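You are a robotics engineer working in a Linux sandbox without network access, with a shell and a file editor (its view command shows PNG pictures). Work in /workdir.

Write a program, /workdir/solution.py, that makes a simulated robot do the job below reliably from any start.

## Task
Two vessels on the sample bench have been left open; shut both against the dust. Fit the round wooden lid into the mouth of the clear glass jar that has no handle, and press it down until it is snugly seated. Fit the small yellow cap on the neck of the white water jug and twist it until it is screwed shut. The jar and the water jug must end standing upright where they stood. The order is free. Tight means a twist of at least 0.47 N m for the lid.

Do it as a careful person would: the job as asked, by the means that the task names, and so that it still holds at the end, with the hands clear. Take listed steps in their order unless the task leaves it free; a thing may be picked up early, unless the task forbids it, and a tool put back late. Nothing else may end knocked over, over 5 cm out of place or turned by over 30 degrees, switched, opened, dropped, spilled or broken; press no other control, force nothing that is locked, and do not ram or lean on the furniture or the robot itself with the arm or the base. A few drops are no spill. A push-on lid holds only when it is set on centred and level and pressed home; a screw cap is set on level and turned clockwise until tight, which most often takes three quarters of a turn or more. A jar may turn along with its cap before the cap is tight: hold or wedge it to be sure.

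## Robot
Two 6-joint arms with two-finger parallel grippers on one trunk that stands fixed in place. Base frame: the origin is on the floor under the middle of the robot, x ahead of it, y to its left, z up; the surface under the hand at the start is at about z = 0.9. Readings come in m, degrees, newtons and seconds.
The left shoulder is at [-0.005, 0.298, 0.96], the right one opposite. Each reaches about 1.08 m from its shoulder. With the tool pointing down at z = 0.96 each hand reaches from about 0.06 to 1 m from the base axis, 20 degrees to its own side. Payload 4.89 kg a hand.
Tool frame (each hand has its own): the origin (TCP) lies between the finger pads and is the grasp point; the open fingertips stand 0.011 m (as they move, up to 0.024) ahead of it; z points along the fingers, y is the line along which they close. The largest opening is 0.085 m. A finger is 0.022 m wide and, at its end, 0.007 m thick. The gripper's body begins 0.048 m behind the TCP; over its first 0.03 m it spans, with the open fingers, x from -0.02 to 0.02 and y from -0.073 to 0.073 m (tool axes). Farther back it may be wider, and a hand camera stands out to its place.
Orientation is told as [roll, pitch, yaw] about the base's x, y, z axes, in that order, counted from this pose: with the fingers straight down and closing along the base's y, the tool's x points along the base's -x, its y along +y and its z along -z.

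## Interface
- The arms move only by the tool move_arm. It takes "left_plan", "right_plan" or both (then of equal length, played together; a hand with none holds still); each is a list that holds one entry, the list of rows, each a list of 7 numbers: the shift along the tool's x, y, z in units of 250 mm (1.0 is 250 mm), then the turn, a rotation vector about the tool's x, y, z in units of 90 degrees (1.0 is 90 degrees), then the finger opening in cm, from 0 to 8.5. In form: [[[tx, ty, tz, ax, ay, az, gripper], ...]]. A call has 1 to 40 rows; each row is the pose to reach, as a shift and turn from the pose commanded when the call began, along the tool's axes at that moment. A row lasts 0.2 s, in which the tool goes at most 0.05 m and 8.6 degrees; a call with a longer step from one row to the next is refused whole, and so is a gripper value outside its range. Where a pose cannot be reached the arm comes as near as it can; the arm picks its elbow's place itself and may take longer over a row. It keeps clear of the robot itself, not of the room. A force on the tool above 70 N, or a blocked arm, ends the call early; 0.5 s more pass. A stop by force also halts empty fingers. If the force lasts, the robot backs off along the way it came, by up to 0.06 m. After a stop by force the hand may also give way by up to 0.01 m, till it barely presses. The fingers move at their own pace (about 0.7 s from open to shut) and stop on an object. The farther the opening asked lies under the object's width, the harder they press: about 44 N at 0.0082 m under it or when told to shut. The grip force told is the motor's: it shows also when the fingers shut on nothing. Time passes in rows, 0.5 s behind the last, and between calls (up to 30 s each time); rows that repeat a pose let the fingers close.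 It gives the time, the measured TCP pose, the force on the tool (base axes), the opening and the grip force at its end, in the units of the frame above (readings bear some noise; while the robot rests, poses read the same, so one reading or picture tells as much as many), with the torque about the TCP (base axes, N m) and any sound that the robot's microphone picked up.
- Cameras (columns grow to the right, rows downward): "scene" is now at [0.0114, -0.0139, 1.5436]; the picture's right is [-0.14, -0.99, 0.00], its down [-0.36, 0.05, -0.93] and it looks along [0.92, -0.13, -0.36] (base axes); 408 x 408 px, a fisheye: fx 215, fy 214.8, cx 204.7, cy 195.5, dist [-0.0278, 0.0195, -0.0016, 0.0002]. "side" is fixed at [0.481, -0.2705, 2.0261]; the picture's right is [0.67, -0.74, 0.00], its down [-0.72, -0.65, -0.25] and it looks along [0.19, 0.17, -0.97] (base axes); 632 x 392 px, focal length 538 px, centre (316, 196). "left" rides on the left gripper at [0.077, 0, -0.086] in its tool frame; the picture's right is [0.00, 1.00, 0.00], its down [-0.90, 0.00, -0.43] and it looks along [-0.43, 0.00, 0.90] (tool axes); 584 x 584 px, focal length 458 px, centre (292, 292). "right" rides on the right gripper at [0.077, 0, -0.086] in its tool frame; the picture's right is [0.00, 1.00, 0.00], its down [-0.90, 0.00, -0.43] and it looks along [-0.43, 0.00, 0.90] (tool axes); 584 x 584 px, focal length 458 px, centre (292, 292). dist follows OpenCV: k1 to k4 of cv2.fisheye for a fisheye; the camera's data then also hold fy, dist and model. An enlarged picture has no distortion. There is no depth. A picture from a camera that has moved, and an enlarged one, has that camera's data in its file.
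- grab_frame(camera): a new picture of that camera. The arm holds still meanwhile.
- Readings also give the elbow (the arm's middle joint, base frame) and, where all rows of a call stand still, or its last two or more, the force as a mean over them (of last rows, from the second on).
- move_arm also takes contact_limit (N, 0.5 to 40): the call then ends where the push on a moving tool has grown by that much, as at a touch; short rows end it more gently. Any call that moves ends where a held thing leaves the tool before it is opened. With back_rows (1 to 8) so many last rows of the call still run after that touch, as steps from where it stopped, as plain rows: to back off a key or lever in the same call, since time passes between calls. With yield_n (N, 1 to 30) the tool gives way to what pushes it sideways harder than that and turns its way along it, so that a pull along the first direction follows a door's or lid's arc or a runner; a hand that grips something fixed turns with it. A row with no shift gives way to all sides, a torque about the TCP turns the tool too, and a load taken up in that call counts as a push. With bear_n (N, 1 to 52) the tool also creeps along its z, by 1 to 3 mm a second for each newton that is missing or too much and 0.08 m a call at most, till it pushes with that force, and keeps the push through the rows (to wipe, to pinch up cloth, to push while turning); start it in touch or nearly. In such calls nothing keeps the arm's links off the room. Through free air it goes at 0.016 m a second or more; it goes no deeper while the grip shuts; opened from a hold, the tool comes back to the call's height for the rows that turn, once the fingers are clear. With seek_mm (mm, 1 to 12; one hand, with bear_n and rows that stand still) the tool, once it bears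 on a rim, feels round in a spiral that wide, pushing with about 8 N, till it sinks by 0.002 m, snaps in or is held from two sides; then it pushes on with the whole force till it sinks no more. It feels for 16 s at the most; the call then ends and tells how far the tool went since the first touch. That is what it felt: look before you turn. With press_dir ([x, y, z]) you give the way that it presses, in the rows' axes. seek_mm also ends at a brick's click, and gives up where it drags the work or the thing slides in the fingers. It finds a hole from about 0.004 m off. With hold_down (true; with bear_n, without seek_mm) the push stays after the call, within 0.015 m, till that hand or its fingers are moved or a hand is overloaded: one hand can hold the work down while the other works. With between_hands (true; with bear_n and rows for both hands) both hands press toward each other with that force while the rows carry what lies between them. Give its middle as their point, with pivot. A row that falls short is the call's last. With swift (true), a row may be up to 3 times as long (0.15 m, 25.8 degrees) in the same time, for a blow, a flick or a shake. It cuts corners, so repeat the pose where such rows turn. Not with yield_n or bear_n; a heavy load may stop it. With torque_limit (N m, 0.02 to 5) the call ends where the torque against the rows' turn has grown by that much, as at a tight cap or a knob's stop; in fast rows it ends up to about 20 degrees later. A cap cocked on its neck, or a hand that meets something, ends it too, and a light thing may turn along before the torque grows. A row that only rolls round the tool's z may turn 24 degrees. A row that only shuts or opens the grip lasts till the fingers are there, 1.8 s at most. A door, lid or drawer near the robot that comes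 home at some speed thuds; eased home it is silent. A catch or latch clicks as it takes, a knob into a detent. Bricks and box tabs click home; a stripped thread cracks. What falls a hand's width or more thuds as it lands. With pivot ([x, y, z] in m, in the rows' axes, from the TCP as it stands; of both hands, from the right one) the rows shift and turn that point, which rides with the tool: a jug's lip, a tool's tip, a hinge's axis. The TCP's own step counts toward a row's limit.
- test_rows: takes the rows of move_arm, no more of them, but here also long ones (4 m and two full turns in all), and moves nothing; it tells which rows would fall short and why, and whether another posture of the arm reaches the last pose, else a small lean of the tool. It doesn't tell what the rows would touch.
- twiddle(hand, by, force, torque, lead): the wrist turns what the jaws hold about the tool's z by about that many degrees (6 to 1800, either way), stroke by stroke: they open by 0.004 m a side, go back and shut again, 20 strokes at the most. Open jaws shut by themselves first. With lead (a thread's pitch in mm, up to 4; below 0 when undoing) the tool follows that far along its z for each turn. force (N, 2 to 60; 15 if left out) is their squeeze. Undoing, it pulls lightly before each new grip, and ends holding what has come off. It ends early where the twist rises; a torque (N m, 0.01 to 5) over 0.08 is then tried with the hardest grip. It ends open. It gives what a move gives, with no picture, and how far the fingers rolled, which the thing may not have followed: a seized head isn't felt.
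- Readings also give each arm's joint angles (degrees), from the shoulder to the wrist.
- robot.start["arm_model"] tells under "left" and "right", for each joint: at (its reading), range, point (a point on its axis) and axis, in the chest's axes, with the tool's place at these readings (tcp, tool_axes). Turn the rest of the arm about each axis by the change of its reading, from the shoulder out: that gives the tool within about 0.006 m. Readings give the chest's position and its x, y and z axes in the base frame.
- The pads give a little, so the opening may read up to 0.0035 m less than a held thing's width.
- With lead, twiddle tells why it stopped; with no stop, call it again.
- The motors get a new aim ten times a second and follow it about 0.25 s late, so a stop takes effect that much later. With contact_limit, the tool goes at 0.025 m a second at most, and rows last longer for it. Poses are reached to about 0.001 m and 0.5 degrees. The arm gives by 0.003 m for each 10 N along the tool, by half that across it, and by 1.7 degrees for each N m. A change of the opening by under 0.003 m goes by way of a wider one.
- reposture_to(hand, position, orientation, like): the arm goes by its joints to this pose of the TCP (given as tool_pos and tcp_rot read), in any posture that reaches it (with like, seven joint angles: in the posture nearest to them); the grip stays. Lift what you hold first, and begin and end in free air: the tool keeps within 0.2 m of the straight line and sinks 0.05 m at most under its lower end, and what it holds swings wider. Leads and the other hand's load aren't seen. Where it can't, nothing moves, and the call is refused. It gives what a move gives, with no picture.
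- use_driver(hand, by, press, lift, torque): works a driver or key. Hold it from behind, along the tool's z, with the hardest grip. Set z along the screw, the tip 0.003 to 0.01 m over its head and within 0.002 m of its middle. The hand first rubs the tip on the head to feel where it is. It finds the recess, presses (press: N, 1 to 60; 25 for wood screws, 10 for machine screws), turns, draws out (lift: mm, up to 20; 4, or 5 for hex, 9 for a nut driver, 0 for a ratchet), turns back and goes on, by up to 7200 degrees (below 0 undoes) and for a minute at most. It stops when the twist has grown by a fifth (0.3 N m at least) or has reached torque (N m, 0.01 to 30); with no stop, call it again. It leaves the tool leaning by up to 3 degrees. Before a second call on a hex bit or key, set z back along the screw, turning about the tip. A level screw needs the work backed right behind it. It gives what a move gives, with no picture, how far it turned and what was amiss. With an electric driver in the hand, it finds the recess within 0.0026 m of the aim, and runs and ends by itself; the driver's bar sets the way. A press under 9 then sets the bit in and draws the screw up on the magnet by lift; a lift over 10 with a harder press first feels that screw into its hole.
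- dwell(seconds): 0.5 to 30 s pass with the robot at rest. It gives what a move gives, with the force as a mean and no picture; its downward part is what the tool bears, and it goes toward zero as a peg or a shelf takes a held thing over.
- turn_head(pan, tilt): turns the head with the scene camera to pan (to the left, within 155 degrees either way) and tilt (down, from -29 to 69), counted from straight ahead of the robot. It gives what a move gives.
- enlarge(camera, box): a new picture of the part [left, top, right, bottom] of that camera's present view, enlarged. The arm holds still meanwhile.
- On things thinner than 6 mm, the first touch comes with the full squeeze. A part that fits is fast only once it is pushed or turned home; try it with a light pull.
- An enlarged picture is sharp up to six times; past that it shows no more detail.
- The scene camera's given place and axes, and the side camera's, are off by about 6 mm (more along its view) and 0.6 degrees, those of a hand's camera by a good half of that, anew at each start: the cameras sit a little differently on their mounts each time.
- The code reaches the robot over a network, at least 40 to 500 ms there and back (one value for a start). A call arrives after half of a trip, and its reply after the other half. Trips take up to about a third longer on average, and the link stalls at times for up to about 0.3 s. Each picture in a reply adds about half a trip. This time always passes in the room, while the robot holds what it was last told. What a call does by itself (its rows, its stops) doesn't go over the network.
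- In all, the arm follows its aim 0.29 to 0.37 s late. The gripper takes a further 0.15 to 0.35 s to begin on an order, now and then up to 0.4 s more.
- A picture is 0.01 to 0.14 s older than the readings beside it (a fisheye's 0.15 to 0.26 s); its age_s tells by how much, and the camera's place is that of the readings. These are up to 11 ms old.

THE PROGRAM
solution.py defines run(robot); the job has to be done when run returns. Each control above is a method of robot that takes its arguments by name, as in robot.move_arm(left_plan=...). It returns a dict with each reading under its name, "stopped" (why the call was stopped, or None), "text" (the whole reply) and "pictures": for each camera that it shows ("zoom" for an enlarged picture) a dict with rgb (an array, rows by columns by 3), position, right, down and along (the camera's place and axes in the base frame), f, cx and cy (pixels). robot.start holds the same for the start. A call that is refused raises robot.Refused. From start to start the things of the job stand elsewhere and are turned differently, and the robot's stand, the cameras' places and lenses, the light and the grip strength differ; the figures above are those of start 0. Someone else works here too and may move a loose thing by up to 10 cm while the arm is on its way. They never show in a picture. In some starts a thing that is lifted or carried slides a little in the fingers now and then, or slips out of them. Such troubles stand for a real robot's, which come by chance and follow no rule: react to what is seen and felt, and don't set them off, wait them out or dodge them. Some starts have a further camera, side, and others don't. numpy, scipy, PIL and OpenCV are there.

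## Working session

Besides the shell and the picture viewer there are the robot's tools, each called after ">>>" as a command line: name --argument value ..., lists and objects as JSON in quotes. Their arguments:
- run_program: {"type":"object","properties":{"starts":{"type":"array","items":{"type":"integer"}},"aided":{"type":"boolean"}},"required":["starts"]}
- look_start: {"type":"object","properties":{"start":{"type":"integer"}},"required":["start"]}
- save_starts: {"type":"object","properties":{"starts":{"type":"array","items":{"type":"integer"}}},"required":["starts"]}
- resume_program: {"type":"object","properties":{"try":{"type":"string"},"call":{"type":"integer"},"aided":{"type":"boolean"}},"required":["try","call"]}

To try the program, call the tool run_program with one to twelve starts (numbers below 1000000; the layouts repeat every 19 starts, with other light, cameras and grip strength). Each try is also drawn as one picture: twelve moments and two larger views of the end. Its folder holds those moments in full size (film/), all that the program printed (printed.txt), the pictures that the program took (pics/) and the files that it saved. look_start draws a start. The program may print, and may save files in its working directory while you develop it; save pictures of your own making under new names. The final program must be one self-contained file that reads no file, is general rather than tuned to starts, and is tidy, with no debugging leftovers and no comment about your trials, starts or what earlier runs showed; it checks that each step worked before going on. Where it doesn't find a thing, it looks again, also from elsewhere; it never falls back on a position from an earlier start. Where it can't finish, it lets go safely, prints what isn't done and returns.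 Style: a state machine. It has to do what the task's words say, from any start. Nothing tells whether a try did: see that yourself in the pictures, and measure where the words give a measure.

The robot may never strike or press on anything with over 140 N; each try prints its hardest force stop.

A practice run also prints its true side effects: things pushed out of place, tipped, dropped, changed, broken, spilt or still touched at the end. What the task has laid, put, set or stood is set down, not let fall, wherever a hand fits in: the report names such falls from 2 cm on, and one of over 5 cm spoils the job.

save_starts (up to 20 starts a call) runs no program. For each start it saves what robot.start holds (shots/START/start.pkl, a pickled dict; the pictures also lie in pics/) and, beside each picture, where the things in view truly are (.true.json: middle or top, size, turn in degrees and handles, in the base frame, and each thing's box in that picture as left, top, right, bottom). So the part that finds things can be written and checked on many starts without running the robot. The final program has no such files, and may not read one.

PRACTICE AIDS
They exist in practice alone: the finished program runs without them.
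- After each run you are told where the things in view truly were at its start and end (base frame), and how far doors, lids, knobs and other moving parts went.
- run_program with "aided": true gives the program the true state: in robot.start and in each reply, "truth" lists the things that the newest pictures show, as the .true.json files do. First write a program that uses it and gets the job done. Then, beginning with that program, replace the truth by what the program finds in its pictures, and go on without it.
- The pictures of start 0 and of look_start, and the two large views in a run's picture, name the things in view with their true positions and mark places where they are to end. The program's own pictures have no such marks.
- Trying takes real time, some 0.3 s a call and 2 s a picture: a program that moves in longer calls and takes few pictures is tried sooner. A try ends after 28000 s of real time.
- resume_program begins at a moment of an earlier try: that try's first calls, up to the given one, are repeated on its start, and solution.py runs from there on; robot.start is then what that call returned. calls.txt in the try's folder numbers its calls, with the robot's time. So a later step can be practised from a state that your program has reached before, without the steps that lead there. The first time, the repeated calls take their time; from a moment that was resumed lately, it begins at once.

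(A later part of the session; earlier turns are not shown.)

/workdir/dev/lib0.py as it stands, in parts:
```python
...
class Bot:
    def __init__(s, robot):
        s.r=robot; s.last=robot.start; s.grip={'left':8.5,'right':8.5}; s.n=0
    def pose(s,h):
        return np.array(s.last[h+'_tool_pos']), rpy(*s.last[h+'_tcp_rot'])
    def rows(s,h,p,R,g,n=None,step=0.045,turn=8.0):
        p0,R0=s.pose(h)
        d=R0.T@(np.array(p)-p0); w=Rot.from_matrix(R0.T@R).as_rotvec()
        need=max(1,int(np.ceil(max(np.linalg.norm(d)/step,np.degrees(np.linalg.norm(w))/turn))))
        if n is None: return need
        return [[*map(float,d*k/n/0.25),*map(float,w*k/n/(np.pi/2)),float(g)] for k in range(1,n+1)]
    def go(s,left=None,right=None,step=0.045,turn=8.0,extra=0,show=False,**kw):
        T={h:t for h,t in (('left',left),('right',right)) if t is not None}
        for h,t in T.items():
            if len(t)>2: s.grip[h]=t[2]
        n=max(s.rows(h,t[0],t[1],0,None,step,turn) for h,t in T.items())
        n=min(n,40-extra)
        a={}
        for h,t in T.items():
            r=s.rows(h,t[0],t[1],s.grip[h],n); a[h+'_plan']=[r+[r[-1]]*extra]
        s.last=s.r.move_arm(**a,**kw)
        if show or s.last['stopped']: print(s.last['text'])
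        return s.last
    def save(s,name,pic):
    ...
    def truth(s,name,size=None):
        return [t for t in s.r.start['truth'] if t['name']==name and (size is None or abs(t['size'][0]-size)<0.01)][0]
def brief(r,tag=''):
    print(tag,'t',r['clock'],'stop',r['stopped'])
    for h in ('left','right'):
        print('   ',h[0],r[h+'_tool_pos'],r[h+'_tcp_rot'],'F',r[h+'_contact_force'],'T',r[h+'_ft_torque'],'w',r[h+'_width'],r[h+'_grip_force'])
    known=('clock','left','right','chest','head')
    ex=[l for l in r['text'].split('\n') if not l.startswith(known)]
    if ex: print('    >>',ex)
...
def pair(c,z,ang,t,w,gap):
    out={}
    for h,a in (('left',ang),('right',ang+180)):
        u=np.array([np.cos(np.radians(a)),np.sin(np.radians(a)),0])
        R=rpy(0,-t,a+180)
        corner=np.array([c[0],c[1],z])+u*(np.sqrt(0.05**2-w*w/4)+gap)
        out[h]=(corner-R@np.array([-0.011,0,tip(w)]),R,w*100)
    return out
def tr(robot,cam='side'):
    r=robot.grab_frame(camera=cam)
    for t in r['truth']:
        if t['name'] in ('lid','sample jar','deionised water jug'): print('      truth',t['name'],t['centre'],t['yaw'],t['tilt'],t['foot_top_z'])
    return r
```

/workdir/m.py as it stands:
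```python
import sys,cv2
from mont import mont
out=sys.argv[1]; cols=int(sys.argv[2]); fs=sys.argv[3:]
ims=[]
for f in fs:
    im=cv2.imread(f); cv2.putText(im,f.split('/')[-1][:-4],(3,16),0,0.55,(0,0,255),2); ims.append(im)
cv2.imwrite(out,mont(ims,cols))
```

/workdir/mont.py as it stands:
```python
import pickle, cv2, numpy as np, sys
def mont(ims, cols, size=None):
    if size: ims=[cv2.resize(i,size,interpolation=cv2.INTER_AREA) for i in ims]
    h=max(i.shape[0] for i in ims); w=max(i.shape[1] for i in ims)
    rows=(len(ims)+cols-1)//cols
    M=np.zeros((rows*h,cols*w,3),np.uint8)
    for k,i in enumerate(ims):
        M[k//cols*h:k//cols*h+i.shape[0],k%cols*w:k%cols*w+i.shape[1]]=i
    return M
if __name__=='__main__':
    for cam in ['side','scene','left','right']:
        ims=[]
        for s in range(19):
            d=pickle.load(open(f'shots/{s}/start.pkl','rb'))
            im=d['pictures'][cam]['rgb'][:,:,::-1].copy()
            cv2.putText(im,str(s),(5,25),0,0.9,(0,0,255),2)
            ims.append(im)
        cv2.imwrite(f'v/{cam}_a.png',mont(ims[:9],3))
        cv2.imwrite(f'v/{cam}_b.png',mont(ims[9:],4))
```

View /workdir/v/a.png

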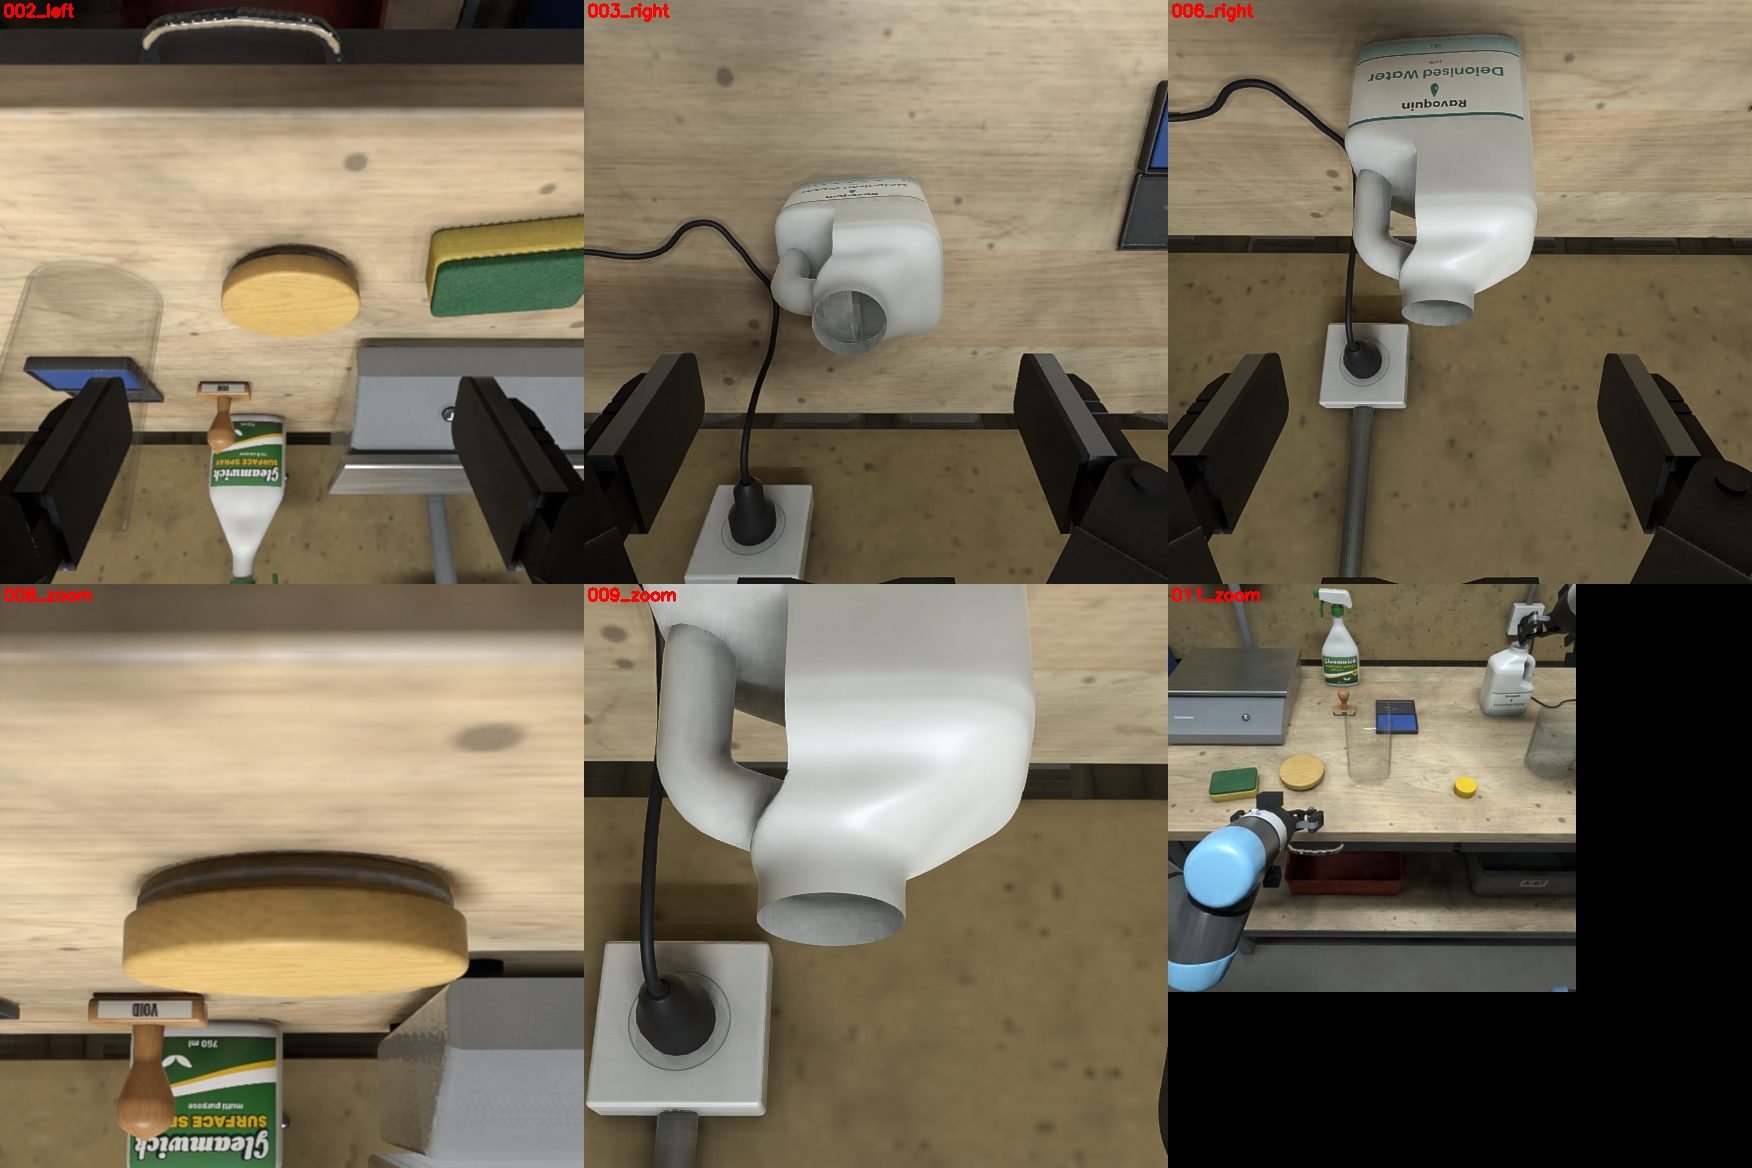

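```bash
cd /workdir; p=runs/003_start2/pics; python3 m.py v/a.png 3 $p/*zoom.png $p/025_side.png $p/033_left.png
```

```text
(no output)
```

View /workdir/v/a.png

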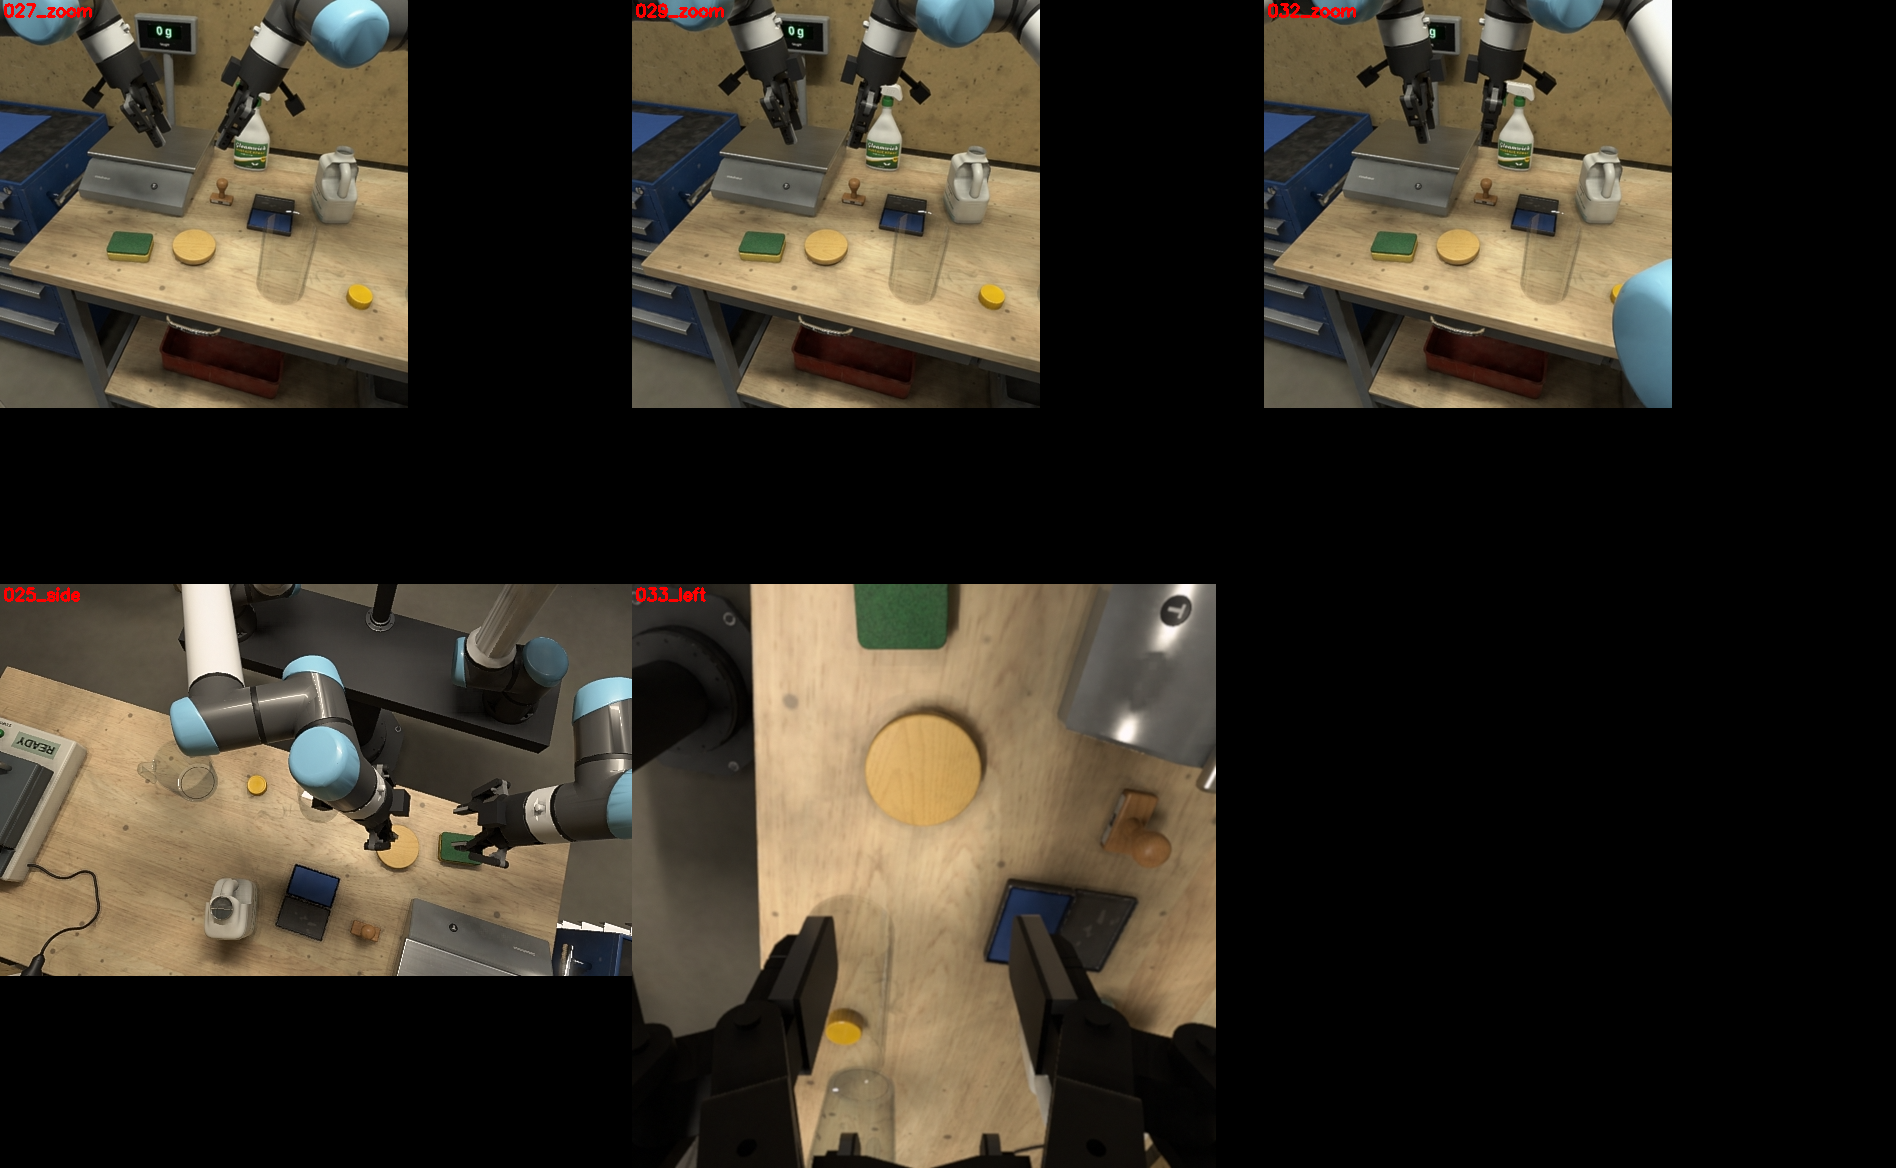

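```bash
cd /workdir; python3 - <<'E'
s=open('dev/lib0.py').read()
s=s.replace("""s.grip={'left':8.5,'right':8.5}; s.n=0""","""s.grip={'left':8.5,'right':8.5}; s.n=0; s.cmd={}; s.sync()
    def sync(s):
        for h in ('left','right'): s.cmd[h]=s.pose(h)""")
s=s.replace("        p0,R0=s.pose(h)\n","        p0,R0=s.cmd[h]\n")
s=s.replace("""        if show or s.last['stopped']: print(s.last['text'])
""","""        for h,t in T.items():
            s.cmd[h]=s.pose(h) if (s.last['stopped'] or 'bear_n' in kw) else (np.array(t[0],float),t[1])
        if show: print(s.last['text'])
        elif s.last['stopped']: print('STOP',s.last['stopped'])
""")
open('dev/lib0.py','w').write(s)
E
cat > dev/e3.py <<'E'
def err(b,tag):
    print('   err',tag,[(np.round((b.pose(h)[0]-b.cmd[h][0])*1000,1).tolist(),np.round(np.degrees(Rot.from_matrix(b.pose(h)[1]@b.cmd[h][1].T).as_rotvec()),1).tolist()) for h in ('left','right')])
def run(robot):
    b=Bot(robot)
    lid=np.array(b.truth('lid',0.1)['centre']); jar=np.array(b.truth('sample jar')['centre'])
    T=12;W=0.05;A=140
    r=b.go(**pair(lid,1.15,A,T,W,0.02)); err(b,'a')
    b.last=robot.dwell(seconds=1); err(b,'a2')
    r=b.go(**pair(lid,0.95,A,T,W,0.008),step=0.03,contact_limit=8); err(b,'b')
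    tr(robot)
    r=b.go(**pair(lid,0.917,A,T,W,0.006),step=0.01,extra=2); err(b,'c');brief(r)
    for g in (0.002,0.001,0,-0.001,-0.002,-0.003):
        r=b.go(**pair(lid,0.917,A,T,W,g),step=0.001,extra=3); brief(r,'gap %s'%g); err(b,'')
    tr(robot,'left'); robot.grab_frame(camera='right')
    r=b.go(**pair(lid,0.937,A,T,W,g),step=0.005,extra=3); brief(r,'lift');err(b,'')
    tr(robot,'left')
    r=b.go(**pair(lid,1.11,A,T,W,g),step=0.01,extra=3); brief(r,'lift');err(b,'')
    tr(robot,'left')
    r=b.go(**pair(jar,1.11,A,T,W,g),step=0.01,extra=3); brief(r,'over');err(b,'')
    tr(robot,'left'); robot.grab_frame(camera='right')
    r=b.go(**pair(jar,1.086,A,T,W,g),step=0.005,extra=3); brief(r,'near');err(b,'')
    tr(robot,'left'); robot.grab_frame(camera='right')
    for z in (1.082,1.079,1.076,1.073,1.070,1.068):
        r=b.go(**pair(jar,z,A,T,W,g),step=0.001,extra=3); brief(r,'z %s'%z)
    tr(robot,'left'); robot.grab_frame(camera='right')
    r=b.go(**pair(jar,z,A,T,W,0.01),step=0.002,extra=1); brief(r,'open')
    tr(robot,'left')
    r=b.go(**pair(jar,1.2,A,T,W,0.15))
    tr(robot,'left')
E
cat dev/lib0.py dev/e3.py > solution.py
```

```text
(no output)
```

>>> run_program --starts '[2]' --aided true

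```text
start 2: the program ran to its end; ended at 60 s after 35 calls; force stops 0; side effects: none; picture: runs/004_start2/film.png
truly, at the start (base frame, m): sample jar middle [0.533, 0.007, 0.982], turned 80.0 degrees; deionised water jug middle [0.821, -0.095, 0.999], turned -164.0 degrees; measuring jug middle [0.58, -0.308, 0.972], turned -70.0 degrees; lid middle [0.58, 0.21, 0.913], turned 90.0 degrees; lid middle [0.54, -0.15, 0.911], turned 90.0 degrees
truly, at the end (base frame, m): sample jar middle [0.509, -0.041, 0.982], turned 78.0 degrees; deionised water jug middle [0.821, -0.095, 0.999], turned -164.0 degrees; measuring jug middle [0.58, -0.308, 0.972], turned -70.0 degrees; lid middle [0.54, -0.15, 0.911], turned 90.0 degrees; lid middle [0.581, 0.209, 0.913], turned 90.0 degrees; ink pad middle [0.76, 0.052, 0.908], turned -90.0 degrees; sponge middle [0.54, 0.35, 0.916]
truly, parts that move: sample scale tare button slides from 0 (shut) to 2 (open) mm: -0 at the start, -0 to -0 on the way, -0 at the end; left sample bench drawer slides from 0 (shut) to 415 (open) mm: 0 at the start, 0 to 0 on the way, 0 at the end
0.9, 0.922]
      truth lid [0.581, 0.209, 0.913] 90.0 0 [0.9, 0.925]
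z 1.082 t 45.5 stop None
    l [0.4898, 0.0343, 1.1063] [-0.2, -11.3, -37.6] F [-0.4, -0.5, 0.1] T [-0.03, -0.03, -0.03] w 0.0503 0.0
    r [0.5195, -0.039, 1.1134] [1.0, -11.4, 129.3] F [-0.2, 0.3, 1.0] T [0.03, -0.01, 0.0] w 0.0503 0.3
z 1.079 t 47.5 stop None
    l [0.4897, 0.0343, 1.1035] [-0.2, -11.3, -37.6] F [0.1, -0.8, -1.0] T [0.02, -0.03, 0.01] w 0.0503 0.0
    r [0.5195, -0.0391, 1.1105] [1.0, -11.4, 129.3] F [0.0, -0.2, -0.1] T [0.0, 0.0, 0.02] w 0.0503 0.1
z 1.076 t 49.4 stop None
    l [0.4897, 0.0341, 1.1004] [-0.2, -11.4, -37.6] F [-0.8, -0.5, 0.5] T [0.02, 0.02, -0.05] w 0.0503 0.2
    r [0.5196, -0.039, 1.1071] [1.0, -11.4, 129.3] F [1.4, 0.5, -0.4] T [-0.04, 0.01, 0.01] w 0.0503 0.0
z 1.073 t 51.5 stop None
    l [0.4897, 0.0341, 1.0974] [-0.2, -11.3, -37.6] F [-0.7, -0.4, 0.3] T [0.0, 0.0, 0.01] w 0.0503 0.1
    r [0.5195, -0.0401, 1.1041] [1.0, -11.4, 129.3] F [0.1, 0.3, 0.5] T [0.01, 0.0, 0.0] w 0.0503 0.0
z 1.07 t 53.4 stop None
    l [0.4894, 0.0343, 1.0941] [-0.2, -11.3, -37.6] F [0.0, -0.4, -0.4] T [0.03, 0.01, 0.01] w 0.0503 0.0
    r [0.5195, -0.0391, 1.1008] [1.0, -11.4, 129.3] F [0.9, 0.2, -0.7] T [-0.01, -0.02, -0.01] w 0.0503 0.1
z 1.068 t 55.3 stop None
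    l [0.4894, 0.0342, 1.0932] [-0.2, -11.3, -37.6] F [-0.4, -0.3, -0.4] T [-0.03, -0.03, -0.01] w 0.0503 0.1
    r [0.5195, -0.0393, 1.0997] [1.0, -11.4, 129.3] F [-0.7, 0.1, 0.1] T [-0.02, 0.01, 0.03] w 0.0503 0.0
      truth sample jar [0.509, -0.041, 0.982] 78.0 0 [0.9, 1.064]
      truth deionised water jug [0.821, -0.095, 0.999] -164.0 0 [0.9, 1.098]
      truth lid [0.54, -0.15, 0.911] 90.0 0 [0.9, 0.922]
      truth lid [0.581, 0.209, 0.913] 90.0 0 [0.9, 0.925]
open t 57.9 stop None
    l [0.4789, 0.0425, 1.0924] [-0.2, -11.3, -37.6] F [0.2, -0.4, -0.1] T [0.03, 0.0, -0.01] w 0.0503 0.1
    r [0.5278, -0.0499, 1.0997] [1.0, -11.4, 129.3] F [0.0, -0.3, -0.8] T [-0.02, 0.0, -0.01] w 0.0503 0.0
      truth sample jar [0.509, -0.041, 0.982] 78.0 0 [0.9, 1.064]
      truth deionised water jug [0.821, -0.095, 0.999] -164.0 0 [0.9, 1.098]
      truth lid [0.54, -0.15, 0.911] 90.0 0 [0.9, 0.922]
      truth lid [0.581, 0.209, 0.913] 90.0 0 [0.9, 0.925]
      truth sample jar [0.509, -0.041, 0.982] 78.0 0 [0.9, 1.064]
      truth deionised water jug [0.821, -0.095, 0.999] -164.0 0 [0.9, 1.098]
      truth lid [0.54, -0.15, 0.911] 90.0 0 [0.9, 0.922]
      truth lid [0.581, 0.209, 0.913] 90.0 0 [0.9, 0.925]
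```

```bash
cd /workdir; cat $(ls -d runs/* | tail -1)/printed.txt | grep -v 'jug\|0.911\]'
```

```text
   err a [([-7.9, -6.8, 5.5], [0.2, 0.6, 2.4]), ([-23.2, -23.6, 9.6], [-0.9, 0.1, -10.5])]
   err a2 [([-8.2, -7.1, 5.8], [0.2, 0.6, 2.4]), ([-23.3, -24.2, 9.3], [-1.0, 0.2, -10.5])]
   err b [([-10.5, -6.9, 5.8], [0.3, 0.7, 2.4]), ([-21.3, -25.8, 7.9], [-1.1, 0.3, -10.5])]
      truth sample jar [0.533, 0.007, 0.982] 80.0 0 [0.9, 1.064]
      truth lid [0.58, 0.21, 0.913] 90.0 0 [0.9, 0.925]
   err c [([-11.0, -6.5, 6.1], [0.3, 0.7, 2.4]), ([-22.0, -26.3, 9.1], [-1.1, 0.3, -10.5])]
 t 16.4 stop None
    l [0.5196, 0.245, 0.9418] [-0.2, -11.3, -37.6] F [0.3, -0.3, -0.9] T [0.0, 0.0, -0.02] w 0.0503 0.0
    r [0.6074, 0.1422, 0.9448] [1.0, -11.4, 129.3] F [-0.3, 0.1, 0.1] T [0.02, -0.03, 0.0] w 0.0503 0.1
gap 0.002 t 18.7 stop None
    l [0.5226, 0.2433, 0.9411] [-0.2, -11.3, -37.6] F [-0.5, -0.2, 0.1] T [0.02, 0.02, -0.01] w 0.0503 0.0
    r [0.6049, 0.1452, 0.9451] [1.0, -11.4, 129.3] F [1.0, 0.0, 0.4] T [0.0, -0.01, 0.0] w 0.0503 0.1
   err  [([-11.0, -5.6, 5.4], [0.3, 0.7, 2.4]), ([-21.5, -25.9, 9.4], [-1.1, 0.3, -10.5])]
gap 0.001 t 20.4 stop None
    l [0.5238, 0.242, 0.9412] [-0.2, -11.3, -37.6] F [-0.7, -0.1, 0.3] T [0.0, 0.0, 0.0] w 0.0503 0.0
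    r [0.6047, 0.146, 0.945] [1.0, -11.4, 129.3] F [-0.2, 0.1, 0.3] T [-0.01, 0.0, 0.01] w 0.0503 0.0
   err  [([-10.6, -6.3, 5.5], [0.3, 0.7, 2.4]), ([-20.9, -25.7, 9.3], [-1.1, 0.3, -10.5])]
gap 0 t 22.0 stop None
    l [0.524, 0.241, 0.9412] [-0.2, -11.3, -37.6] F [0.2, -0.1, -0.1] T [0.03, -0.02, 0.0] w 0.0503 0.0
    r [0.6034, 0.1468, 0.9449] [1.0, -11.4, 129.3] F [-0.4, 0.6, 0.1] T [-0.01, 0.02, -0.01] w 0.0503 0.0
   err  [([-11.2, -6.6, 5.5], [0.3, 0.7, 2.4]), ([-21.4, -25.6, 9.2], [-1.1, 0.3, -10.5])]
gap -0.001 t 23.7 stop None
    l [0.525, 0.2404, 0.9412] [-0.2, -11.4, -37.6] F [-0.3, 0.0, -0.5] T [-0.01, -0.01, 0.0] w 0.0503 0.1
    r [0.6031, 0.1478, 0.9447] [1.0, -11.4, 129.3] F [-0.3, -1.3, 0.8] T [0.01, -0.02, 0.02] w 0.0503 0.0
   err  [([-10.9, -6.6, 5.5], [0.2, 0.6, 2.4]), ([-21.0, -25.2, 9.0], [-1.1, 0.3, -10.5])]
gap -0.002 t 25.2 stop None
    l [0.5261, 0.2406, 0.941] [-0.2, -11.3, -37.6] F [-0.5, 0.2, 0.0] T [0.0, 0.01, 0.02] w 0.0503 0.1
    r [0.602, 0.1487, 0.9448] [1.0, -11.4, 129.3] F [-0.1, 0.4, -0.6] T [0.01, -0.03, 0.03] w 0.0503 0.1
   err  [([-10.6, -5.7, 5.3], [0.3, 0.7, 2.4]), ([-21.3, -25.0, 9.1], [-1.1, 0.3, -10.5])]
gap -0.003 t 26.9 stop None
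    l [0.5272, 0.2396, 0.9413] [-0.2, -11.3, -37.6] F [0.3, -0.2, -0.2] T [-0.03, 0.01, -0.04] w 0.0503 0.0
    r [0.602, 0.1487, 0.9449] [1.0, -11.4, 129.3] F [-0.5, 0.7, -0.1] T [-0.04, 0.0, 0.0] w 0.0503 0.0
   err  [([-10.3, -6.1, 5.6], [0.3, 0.7, 2.4]), ([-20.5, -25.6, 9.2], [-1.1, 0.3, -10.5])]
      truth sample jar [0.533, 0.007, 0.982] 80.0 0 [0.9, 1.064]
      truth lid [0.581, 0.209, 0.913] 90.0 0 [0.9, 0.925]
lift t 29.5 stop None
    l [0.527, 0.2396, 0.961] [-0.2, -11.4, -37.6] F [-0.8, 0.2, -0.8] T [0.0, -0.05, 0.06] w 0.0503 0.0
    r [0.6021, 0.1493, 0.9643] [1.0, -11.4, 129.3] F [-0.3, -0.1, -0.1] T [0.02, -0.03, 0.02] w 0.0503 0.1
   err  [([-10.5, -6.1, 5.3], [0.2, 0.6, 2.4]), ([-20.4, -25.0, 8.6], [-1.1, 0.3, -10.5])]
      truth sample jar [0.533, 0.007, 0.982] 80.0 0 [0.9, 1.064]
      truth lid [0.581, 0.209, 0.913] 90.0 0 [0.9, 0.925]
lift t 34.6 stop None
    l [0.529, 0.2386, 1.1346] [-0.2, -11.3, -37.6] F [-0.2, 0.3, -0.2] T [0.02, -0.02, 0.0] w 0.0503 0.0
    r [0.6031, 0.1519, 1.1377] [1.0, -11.4, 129.3] F [-0.4, -0.1, 0.4] T [0.01, -0.01, 0.0] w 0.0503 0.0
   err  [([-8.5, -7.1, 5.9], [0.3, 0.7, 2.4]), ([-19.4, -22.4, 9.0], [-1.1, 0.3, -10.5])]
      truth sample jar [0.533, 0.007, 0.982] 80.0 0 [0.9, 1.064]
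      truth lid [0.581, 0.209, 0.913] 90.0 0 [0.9, 0.925]
over t 40.2 stop None
    l [0.4891, 0.0342, 1.1338] [-0.2, -11.3, -37.6] F [0.1, -0.9, -0.3] T [0.01, -0.02, 0.0] w 0.0503 0.1
    r [0.5205, -0.0385, 1.141] [1.0, -11.4, 129.3] F [0.1, -0.3, 0.2] T [0.02, -0.03, -0.03] w 0.0503 0.0
   err  [([-1.4, -8.5, 5.1], [0.3, 0.7, 2.4]), ([-55.0, -9.8, 12.3], [-1.1, 0.3, -10.5])]
      truth sample jar [0.509, -0.041, 0.982] 78.0 0 [0.9, 1.064]
      truth lid [0.581, 0.209, 0.913] 90.0 0 [0.9, 0.925]
near t 42.9 stop None
    l [0.4899, 0.0342, 1.11] [-0.2, -11.3, -37.6] F [-0.4, 1.0, 0.7] T [-0.01, 0.01, -0.01] w 0.0503 0.2
    r [0.5196, -0.0391, 1.1172] [1.0, -11.4, 129.3] F [0.0, -0.3, 0.0] T [-0.01, 0.0, 0.02] w 0.0503 0.1
   err  [([-0.6, -8.5, 5.3], [0.3, 0.7, 2.4]), ([-55.9, -10.4, 12.5], [-1.1, 0.3, -10.5])]
      truth sample jar [0.509, -0.041, 0.982] 78.0 0 [0.9, 1.064]
      truth lid [0.581, 0.209, 0.913] 90.0 0 [0.9, 0.925]
z 1.082 t 45.5 stop None
    l [0.4898, 0.0343, 1.1063] [-0.2, -11.3, -37.6] F [-0.4, -0.5, 0.1] T [-0.03, -0.03, -0.03] w 0.0503 0.0
    r [0.5195, -0.039, 1.1134] [1.0, -11.4, 129.3] F [-0.2, 0.3, 1.0] T [0.03, -0.01, 0.0] w 0.0503 0.3
z 1.079 t 47.5 stop None
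    l [0.4897, 0.0343, 1.1035] [-0.2, -11.3, -37.6] F [0.1, -0.8, -1.0] T [0.02, -0.03, 0.01] w 0.0503 0.0
    r [0.5195, -0.0391, 1.1105] [1.0, -11.4, 129.3] F [0.0, -0.2, -0.1] T [0.0, 0.0, 0.02] w 0.0503 0.1
z 1.076 t 49.4 stop None
    l [0.4897, 0.0341, 1.1004] [-0.2, -11.4, -37.6] F [-0.8, -0.5, 0.5] T [0.02, 0.02, -0.05] w 0.0503 0.2
    r [0.5196, -0.039, 1.1071] [1.0, -11.4, 129.3] F [1.4, 0.5, -0.4] T [-0.04, 0.01, 0.01] w 0.0503 0.0
z 1.073 t 51.5 stop None
    l [0.4897, 0.0341, 1.0974] [-0.2, -11.3, -37.6] F [-0.7, -0.4, 0.3] T [0.0, 0.0, 0.01] w 0.0503 0.1
    r [0.5195, -0.0401, 1.1041] [1.0, -11.4, 129.3] F [0.1, 0.3, 0.5] T [0.01, 0.0, 0.0] w 0.0503 0.0
z 1.07 t 53.4 stop None
    l [0.4894, 0.0343, 1.0941] [-0.2, -11.3, -37.6] F [0.0, -0.4, -0.4] T [0.03, 0.01, 0.01] w 0.0503 0.0
    r [0.5195, -0.0391, 1.1008] [1.0, -11.4, 129.3] F [0.9, 0.2, -0.7] T [-0.01, -0.02, -0.01] w 0.0503 0.1
z 1.068 t 55.3 stop None
    l [0.4894, 0.0342, 1.0932] [-0.2, -11.3, -37.6] F [-0.4, -0.3, -0.4] T [-0.03, -0.03, -0.01] w 0.0503 0.1
    r [0.5195, -0.0393, 1.0997] [1.0, -11.4, 129.3] F [-0.7, 0.1, 0.1] T [-0.02, 0.01, 0.03] w 0.0503 0.0
      truth sample jar [0.509, -0.041, 0.982] 78.0 0 [0.9, 1.064]
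      truth lid [0.581, 0.209, 0.913] 90.0 0 [0.9, 0.925]
open t 57.9 stop None
    l [0.4789, 0.0425, 1.0924] [-0.2, -11.3, -37.6] F [0.2, -0.4, -0.1] T [0.03, 0.0, -0.01] w 0.0503 0.1
    r [0.5278, -0.0499, 1.0997] [1.0, -11.4, 129.3] F [0.0, -0.3, -0.8] T [-0.02, 0.0, -0.01] w 0.0503 0.0
      truth sample jar [0.509, -0.041, 0.982] 78.0 0 [0.9, 1.064]
      truth lid [0.581, 0.209, 0.913] 90.0 0 [0.9, 0.925]
      truth sample jar [0.509, -0.041, 0.982] 78.0 0 [0.9, 1.064]
      truth lid [0.581, 0.209, 0.913] 90.0 0 [0.9, 0.925]
```

```bash
cd /workdir; cat >> dev/lib0.py <<'E'
def extra(r):
    return [l for l in r['text'].split('\n') if not l.startswith(('clock','left','right','chest','head'))]
def test(b,n=1,**T):
    a={h+'_plan':[b.rows(h,t[0],t[1],t[2],n)] for h,t in T.items()}
    return b.r.test_rows(**a)
E
cat > dev/e4.py <<'E'
def run(robot):
    b=Bot(robot)
    lid=np.array(b.truth('lid',0.1)['centre']); jar=np.array(b.truth('sample jar')['centre'])
    T=12;W=0.05;A=140
    r=test(b,10,**pair(lid,1.15,A,T,W,0.02)); print(r)
    r=b.go(**pair(lid,1.15,A,T,W,0.02)); print(extra(r), r['left_joint angles'], r['right_joint angles'])
    robot.grab_frame(camera='side'); robot.grab_frame(camera='scene'); b.sync()
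    r=b.go(**pair(lid,1.2,90,20,W,0.1)); b.sync()
    for T in (10,15,20,30):
        for A in (20,40,60,90,120,140,160):
            t=time.time()
            r=test(b,4,**pair(lid,0.917,A,T,W,0.0)); print(T,A,r['text'][:330],round(time.time()-t,2))
E
cat dev/lib0.py dev/e4.py > solution.py
```

```text
(no output)
```

>>> run_program --starts '[2]' --aided true

```text
start 2: the program ran to its end; ended at 11 s after 33 calls; force stops 0; side effects: none; picture: runs/005_start2/film.png
truly, at the start (base frame, m): sample jar middle [0.533, 0.007, 0.982], turned 80.0 degrees; deionised water jug middle [0.821, -0.095, 0.999], turned -164.0 degrees; measuring jug middle [0.58, -0.308, 0.972], turned -70.0 degrees; lid middle [0.58, 0.21, 0.913], turned 90.0 degrees; lid middle [0.54, -0.15, 0.911], turned 90.0 degrees
truly, at the end (base frame, m): sample jar middle [0.533, 0.007, 0.982], turned 80.0 degrees; deionised water jug middle [0.821, -0.095, 0.999], turned -164.0 degrees; sample scale tare button middle [0.716, 0.36, 0.964], slid to -0.0 (shut 0.0, open 0.002); sponge middle [0.54, 0.35, 0.916]; lid middle [0.58, 0.21, 0.913], turned 90.0 degrees; ink pad middle [0.76, 0.052, 0.908], turned -90.0 degrees; lid middle [0.54, -0.15, 0.911], turned 90.0 degrees; rubber stamp middle [0.78, 0.192, 0.939], turned -90.0 degrees; sample scale middle [0.86, 0.42, 1.11], turned -90.0 degrees; measuring jug middle [0.58, -0.308, 0.972], turned -70.0 degrees
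truly, parts that move: sample scale tare button slides from 0 (shut) to 2 (open) mm: -0 at the start, -0 to -0 on the way, -0 at the end; left sample bench drawer slides from 0 (shut) to 415 (open) mm: 0 at the start, 0 to 0 on the way, 0 at the end
{'stopped': None, 'text': 'right hand would fall short: row 10 (row 10: joint 3 at its end (1 is at the shoulder); short by 0.035 m and 11.0 degrees; no clear posture reaches the last pose from here; it does with the tool turned by [22.0, -19.0, -6.0] degrees about the base axes)', 'right hand would fall short': 'row 10 (row 10: joint 3 at its end (1 is at the shoulder); short by 0.035 m and 11.0 degrees; no clear posture reaches the last pose from here; it does with the tool turned by [22.0, -19.0, -6.0] degrees about the base axes)', 'truth': [{'name': 'sample jar', 'centre': [0.533, 0.007, 0.982], 'size': [0.1, 0.1, 0.164], 'yaw': 80.0, 'tilt': 0, 'foot_top_z': [0.9, 1.064]}, {'name': 'deionised water jug', 'centre': [0.821, -0.095, 0.999], 'size': [0.12, 0.085, 0.198], 'yaw': -164.0, 'tilt': 0, 'foot_top_z': [0.9, 1.098], 'handles': [[0.778, -0.107, 1.016]]}, {'name': 'measuring jug', 'centre': [0.58, -0.308, 0.972], 'size': [0.173, 0.12, 0.145], 'yaw': -70.0, 'tilt': 0, 'foot_top_z': [0.9, 1.045], 'handles': [[0.607, -0.383, 0.98]]}, {'name': 'lid', 'centre': [0.58, 0.21, 0.913], 'size': [0.1, 0.1, 0.025], 'yaw': 90.0, 'tilt': 0, 'foot_top_z': [0.9, 0.925]}, {'name': 'lid', 'centre': [0.54, -0.15, 0.911], 'size': [0.048, 0.048, 0.022], 'yaw': 90.0, 'tilt': 0, 'foot_top_z': [0.9, 0.922]}], 'pictures': {}}
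[] [0.5, -10.0, 0.0, 97.4, 96.4, 83.2, -36.7] [31.5, 53.0, 0.0, 5.8, 56.5, 78.6, -98.2]
10 20 every row is in reach 0.23
10 40 every row is in reach 0.23
10 60 every row is in reach 0.23
10 90 every row is in reach 0.22
10 120 every row is in reach 0.25
10 140 every row is in reach 0.28
10 160 every row is in reach 0.24
15 20 every row is in reach 0.23
15 40 every row is in reach 0.24
15 60 every row is in reach 0.24
15 90 every row is in reach 0.23
15 120 every row is in reach 0.24
15 140 every row is in reach 0.24
15 160 every row is in reach 0.29
20 20 every row is in reach 0.31
20 40 every row is in reach 0.29
20 60 every row is in reach 0.3
20 90 every row is in reach 0.29
20 120 every row is in reach 0.23
20 140 every row is in reach 0.92
20 160 every row is in reach 0.27
30 20 every row is in reach 0.3
30 40 every row is in reach 0.24
30 60 every row is in reach 0.28
30 90 every row is in reach 0.28
30 120 every row is in reach 0.3
30 140 every row is in reach 0.32
30 160 every row is in reach 0.32
```

```bash
cd /workdir; head -c 7000 $(ls -d runs/* | tail -1)/printed.txt
```

```text
{'stopped': None, 'text': 'right hand would fall short: row 10 (row 10: joint 3 at its end (1 is at the shoulder); short by 0.035 m and 11.0 degrees; no clear posture reaches the last pose from here; it does with the tool turned by [22.0, -19.0, -6.0] degrees about the base axes)', 'right hand would fall short': 'row 10 (row 10: joint 3 at its end (1 is at the shoulder); short by 0.035 m and 11.0 degrees; no clear posture reaches the last pose from here; it does with the tool turned by [22.0, -19.0, -6.0] degrees about the base axes)', 'truth': [{'name': 'sample jar', 'centre': [0.533, 0.007, 0.982], 'size': [0.1, 0.1, 0.164], 'yaw': 80.0, 'tilt': 0, 'foot_top_z': [0.9, 1.064]}, {'name':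 'deionised water jug', 'centre': [0.821, -0.095, 0.999], 'size': [0.12, 0.085, 0.198], 'yaw': -164.0, 'tilt': 0, 'foot_top_z': [0.9, 1.098], 'handles': [[0.778, -0.107, 1.016]]}, {'name': 'measuring jug', 'centre': [0.58, -0.308, 0.972], 'size': [0.173, 0.12, 0.145], 'yaw': -70.0, 'tilt': 0, 'foot_top_z': [0.9, 1.045], 'handles': [[0.607, -0.383, 0.98]]}, {'name': 'lid', 'centre': [0.58, 0.21, 0.913], 'size': [0.1, 0.1, 0.025], 'yaw': 90.0, 'tilt': 0, 'foot_top_z': [0.9, 0.925]}, {'name': 'lid', 'centre': [0.54, -0.15, 0.911], 'size': [0.048, 0.048, 0.022], 'yaw': 90.0, 'tilt': 0, 'foot_top_z': [0.9, 0.922]}], 'pictures': {}}
[] [0.5, -10.0, 0.0, 97.4, 96.4, 83.2, -36.7] [31.5, 53.0, 0.0, 5.8, 56.5, 78.6, -98.2]
10 20 every row is in reach 0.23
10 40 every row is in reach 0.23
10 60 every row is in reach 0.23
10 90 every row is in reach 0.22
10 120 every row is in reach 0.25
10 140 every row is in reach 0.28
10 160 every row is in reach 0.24
15 20 every row is in reach 0.23
15 40 every row is in reach 0.24
15 60 every row is in reach 0.24
15 90 every row is in reach 0.23
15 120 every row is in reach 0.24
15 140 every row is in reach 0.24
15 160 every row is in reach 0.29
20 20 every row is in reach 0.31
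20 40 every row is in reach 0.29
20 60 every row is in reach 0.3
20 90 every row is in reach 0.29
20 120 every row is in reach 0.23
20 140 every row is in reach 0.92
20 160 every row is in reach 0.27
30 20 every row is in reach 0.3
30 40 every row is in reach 0.24
30 60 every row is in reach 0.28
30 90 every row is in reach 0.28
30 120 every row is in reach 0.3
30 140 every row is in reach 0.32
30 160 every row is in reach 0.32
```

```bash
cd /workdir; cat >> dev/lib0.py <<'E'
def ik(h,p,R):
    m=np.diag([1.,-1.,1.]) if h=='left' else np.eye(3)
    p=m@p; z=m@R[:,2]; x=m@R[:,0]
    P=p-0.242*z-np.array([0.06,-0.42,0.96])
    d=np.hypot(P[0],P[1]); q1=np.arctan2(P[1],P[0])-np.arcsin(0.134/d)
    n=np.array([-np.sin(q1),np.cos(q1),0]); hd=np.array([np.cos(q1),np.sin(q1),0])
    e=np.cross(n,z); e/=np.linalg.norm(e)
    W=P+0.1*e; L=np.hypot(W@hd,W[2])
    q3=np.degrees(np.arccos(np.clip((L*L-0.425**2-0.392**2)/(2*0.425*0.392),-1,1)))
    q6=np.degrees(np.arctan2(np.cross(e,x)@z,e@x))
    return np.degrees(q1),L,q3,np.degrees(np.arccos(n@z)),q6
def err(b,tag=''):
    print('   err',tag,[(np.round((b.pose(h)[0]-b.cmd[h][0])*1000,1).tolist(),np.round(np.degrees(Rot.from_matrix(b.pose(h)[1]@b.cmd[h][1].T).as_rotvec()),1).tolist()) for h in ('left','right')])
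def ft(r,tag=''):
    print(tag,'t',r['clock'],'L',r['left_contact_force'],r['left_ft_torque'],'R',r['right_contact_force'],r['right_ft_torque'],'z',r['left_tool_pos'][2],r['right_tool_pos'][2],r['left_width'],r['right_width'],r['stopped'] or '',extra(r) or '')
def see(robot,name,size=None,cam='side'):
    r=robot.grab_frame(camera=cam)
    L=[t for t in r['truth'] if t['name']==name and (size is None or abs(t['size'][0]-size)<0.01)]
    if L: print('      truth',name,L[0]['centre'],L[0]['yaw'],L[0]['tilt'],L[0]['foot_top_z']); return np.array(L[0]['centre'])
    print('      unseen',name)
E
cat > dev/e3.py <<'E'
def run(robot):
    b=Bot(robot)
    lid=np.array(b.truth('lid',0.1)['centre']); jar=np.array(b.truth('sample jar')['centre'])
    T=12;W=0.05;A=55
    r=b.go(**pair(lid,1.12,90,T,W,0.03)); err(b,'a')
    r=b.go(**pair(lid,1.12,A,T,W,0.02)); err(b,'a')
    for h in ('left','right'): print(np.round(ik(h,*b.pose(h)),3),r[h+'_joint angles'])
    r=b.go(**pair(lid,0.95,A,T,W,0.008),step=0.03); err(b,'b'); ft(r)
    r=b.go(**pair(lid,0.917,A,T,W,0.006),step=0.01,extra=2); err(b,'c');ft(r)
    for g in (0.001,0,-0.001,-0.002,-0.003):
        r=b.go(**pair(lid,0.917,A,T,W,g),step=0.001,extra=3); ft(r,'gap %s'%g); err(b,'')
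    see(robot,'lid',0.1,'left'); robot.grab_frame(camera='right')
    r=b.go(**pair(lid,0.937,A,T,W,g),step=0.005,extra=3); ft(r,'lift');err(b,'')
    see(robot,'lid',0.1,'left')
    r=b.go(**pair(lid,1.11,A,T,W,g),step=0.01,extra=3); ft(r,'lift');err(b,'')
    see(robot,'lid',0.1,'left')
    r=b.go(**pair(jar,1.11,90,T,W,g),step=0.01,turn=2,extra=3); ft(r,'over');err(b,'');A=90
    see(robot,'lid',0.1,'left'); jar=see(robot,'sample jar',None,'right')
    r=b.go(**pair(jar,1.11,90,T,W,g),step=0.01,turn=2,extra=3); ft(r,'over');err(b,'')
    see(robot,'lid',0.1,'left'); jar=see(robot,'sample jar',None,'right')
    r=b.go(**pair(jar,1.086,A,T,W,g),step=0.005,extra=3); ft(r,'near');err(b,'')
    see(robot,'lid',0.1,'left'); see(robot,'sample jar',None,'right')
    for z in (1.082,1.079,1.076,1.073,1.070,1.068):
        r=b.go(**pair(jar,z,A,T,W,g),step=0.001,extra=3); ft(r,'z %s'%z)
    see(robot,'lid',0.1,'left'); see(robot,'sample jar',None,'right')
    r=b.go(**pair(jar,z,A,T,W,0.01),step=0.002,extra=1); ft(r,'open')
    see(robot,'lid',0.1,'left')
    r=b.go(**pair(jar,1.2,A,T,W,0.15))
    see(robot,'lid',0.1,'left')
E
cat dev/lib0.py dev/e3.py > solution.py; cat > last.sh <<'E'
#!/bin/bash
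ls -d /workdir/runs/* | tail -${1:-1} | head -1
E
chmod +x last.sh
```

```text
(no output)
```

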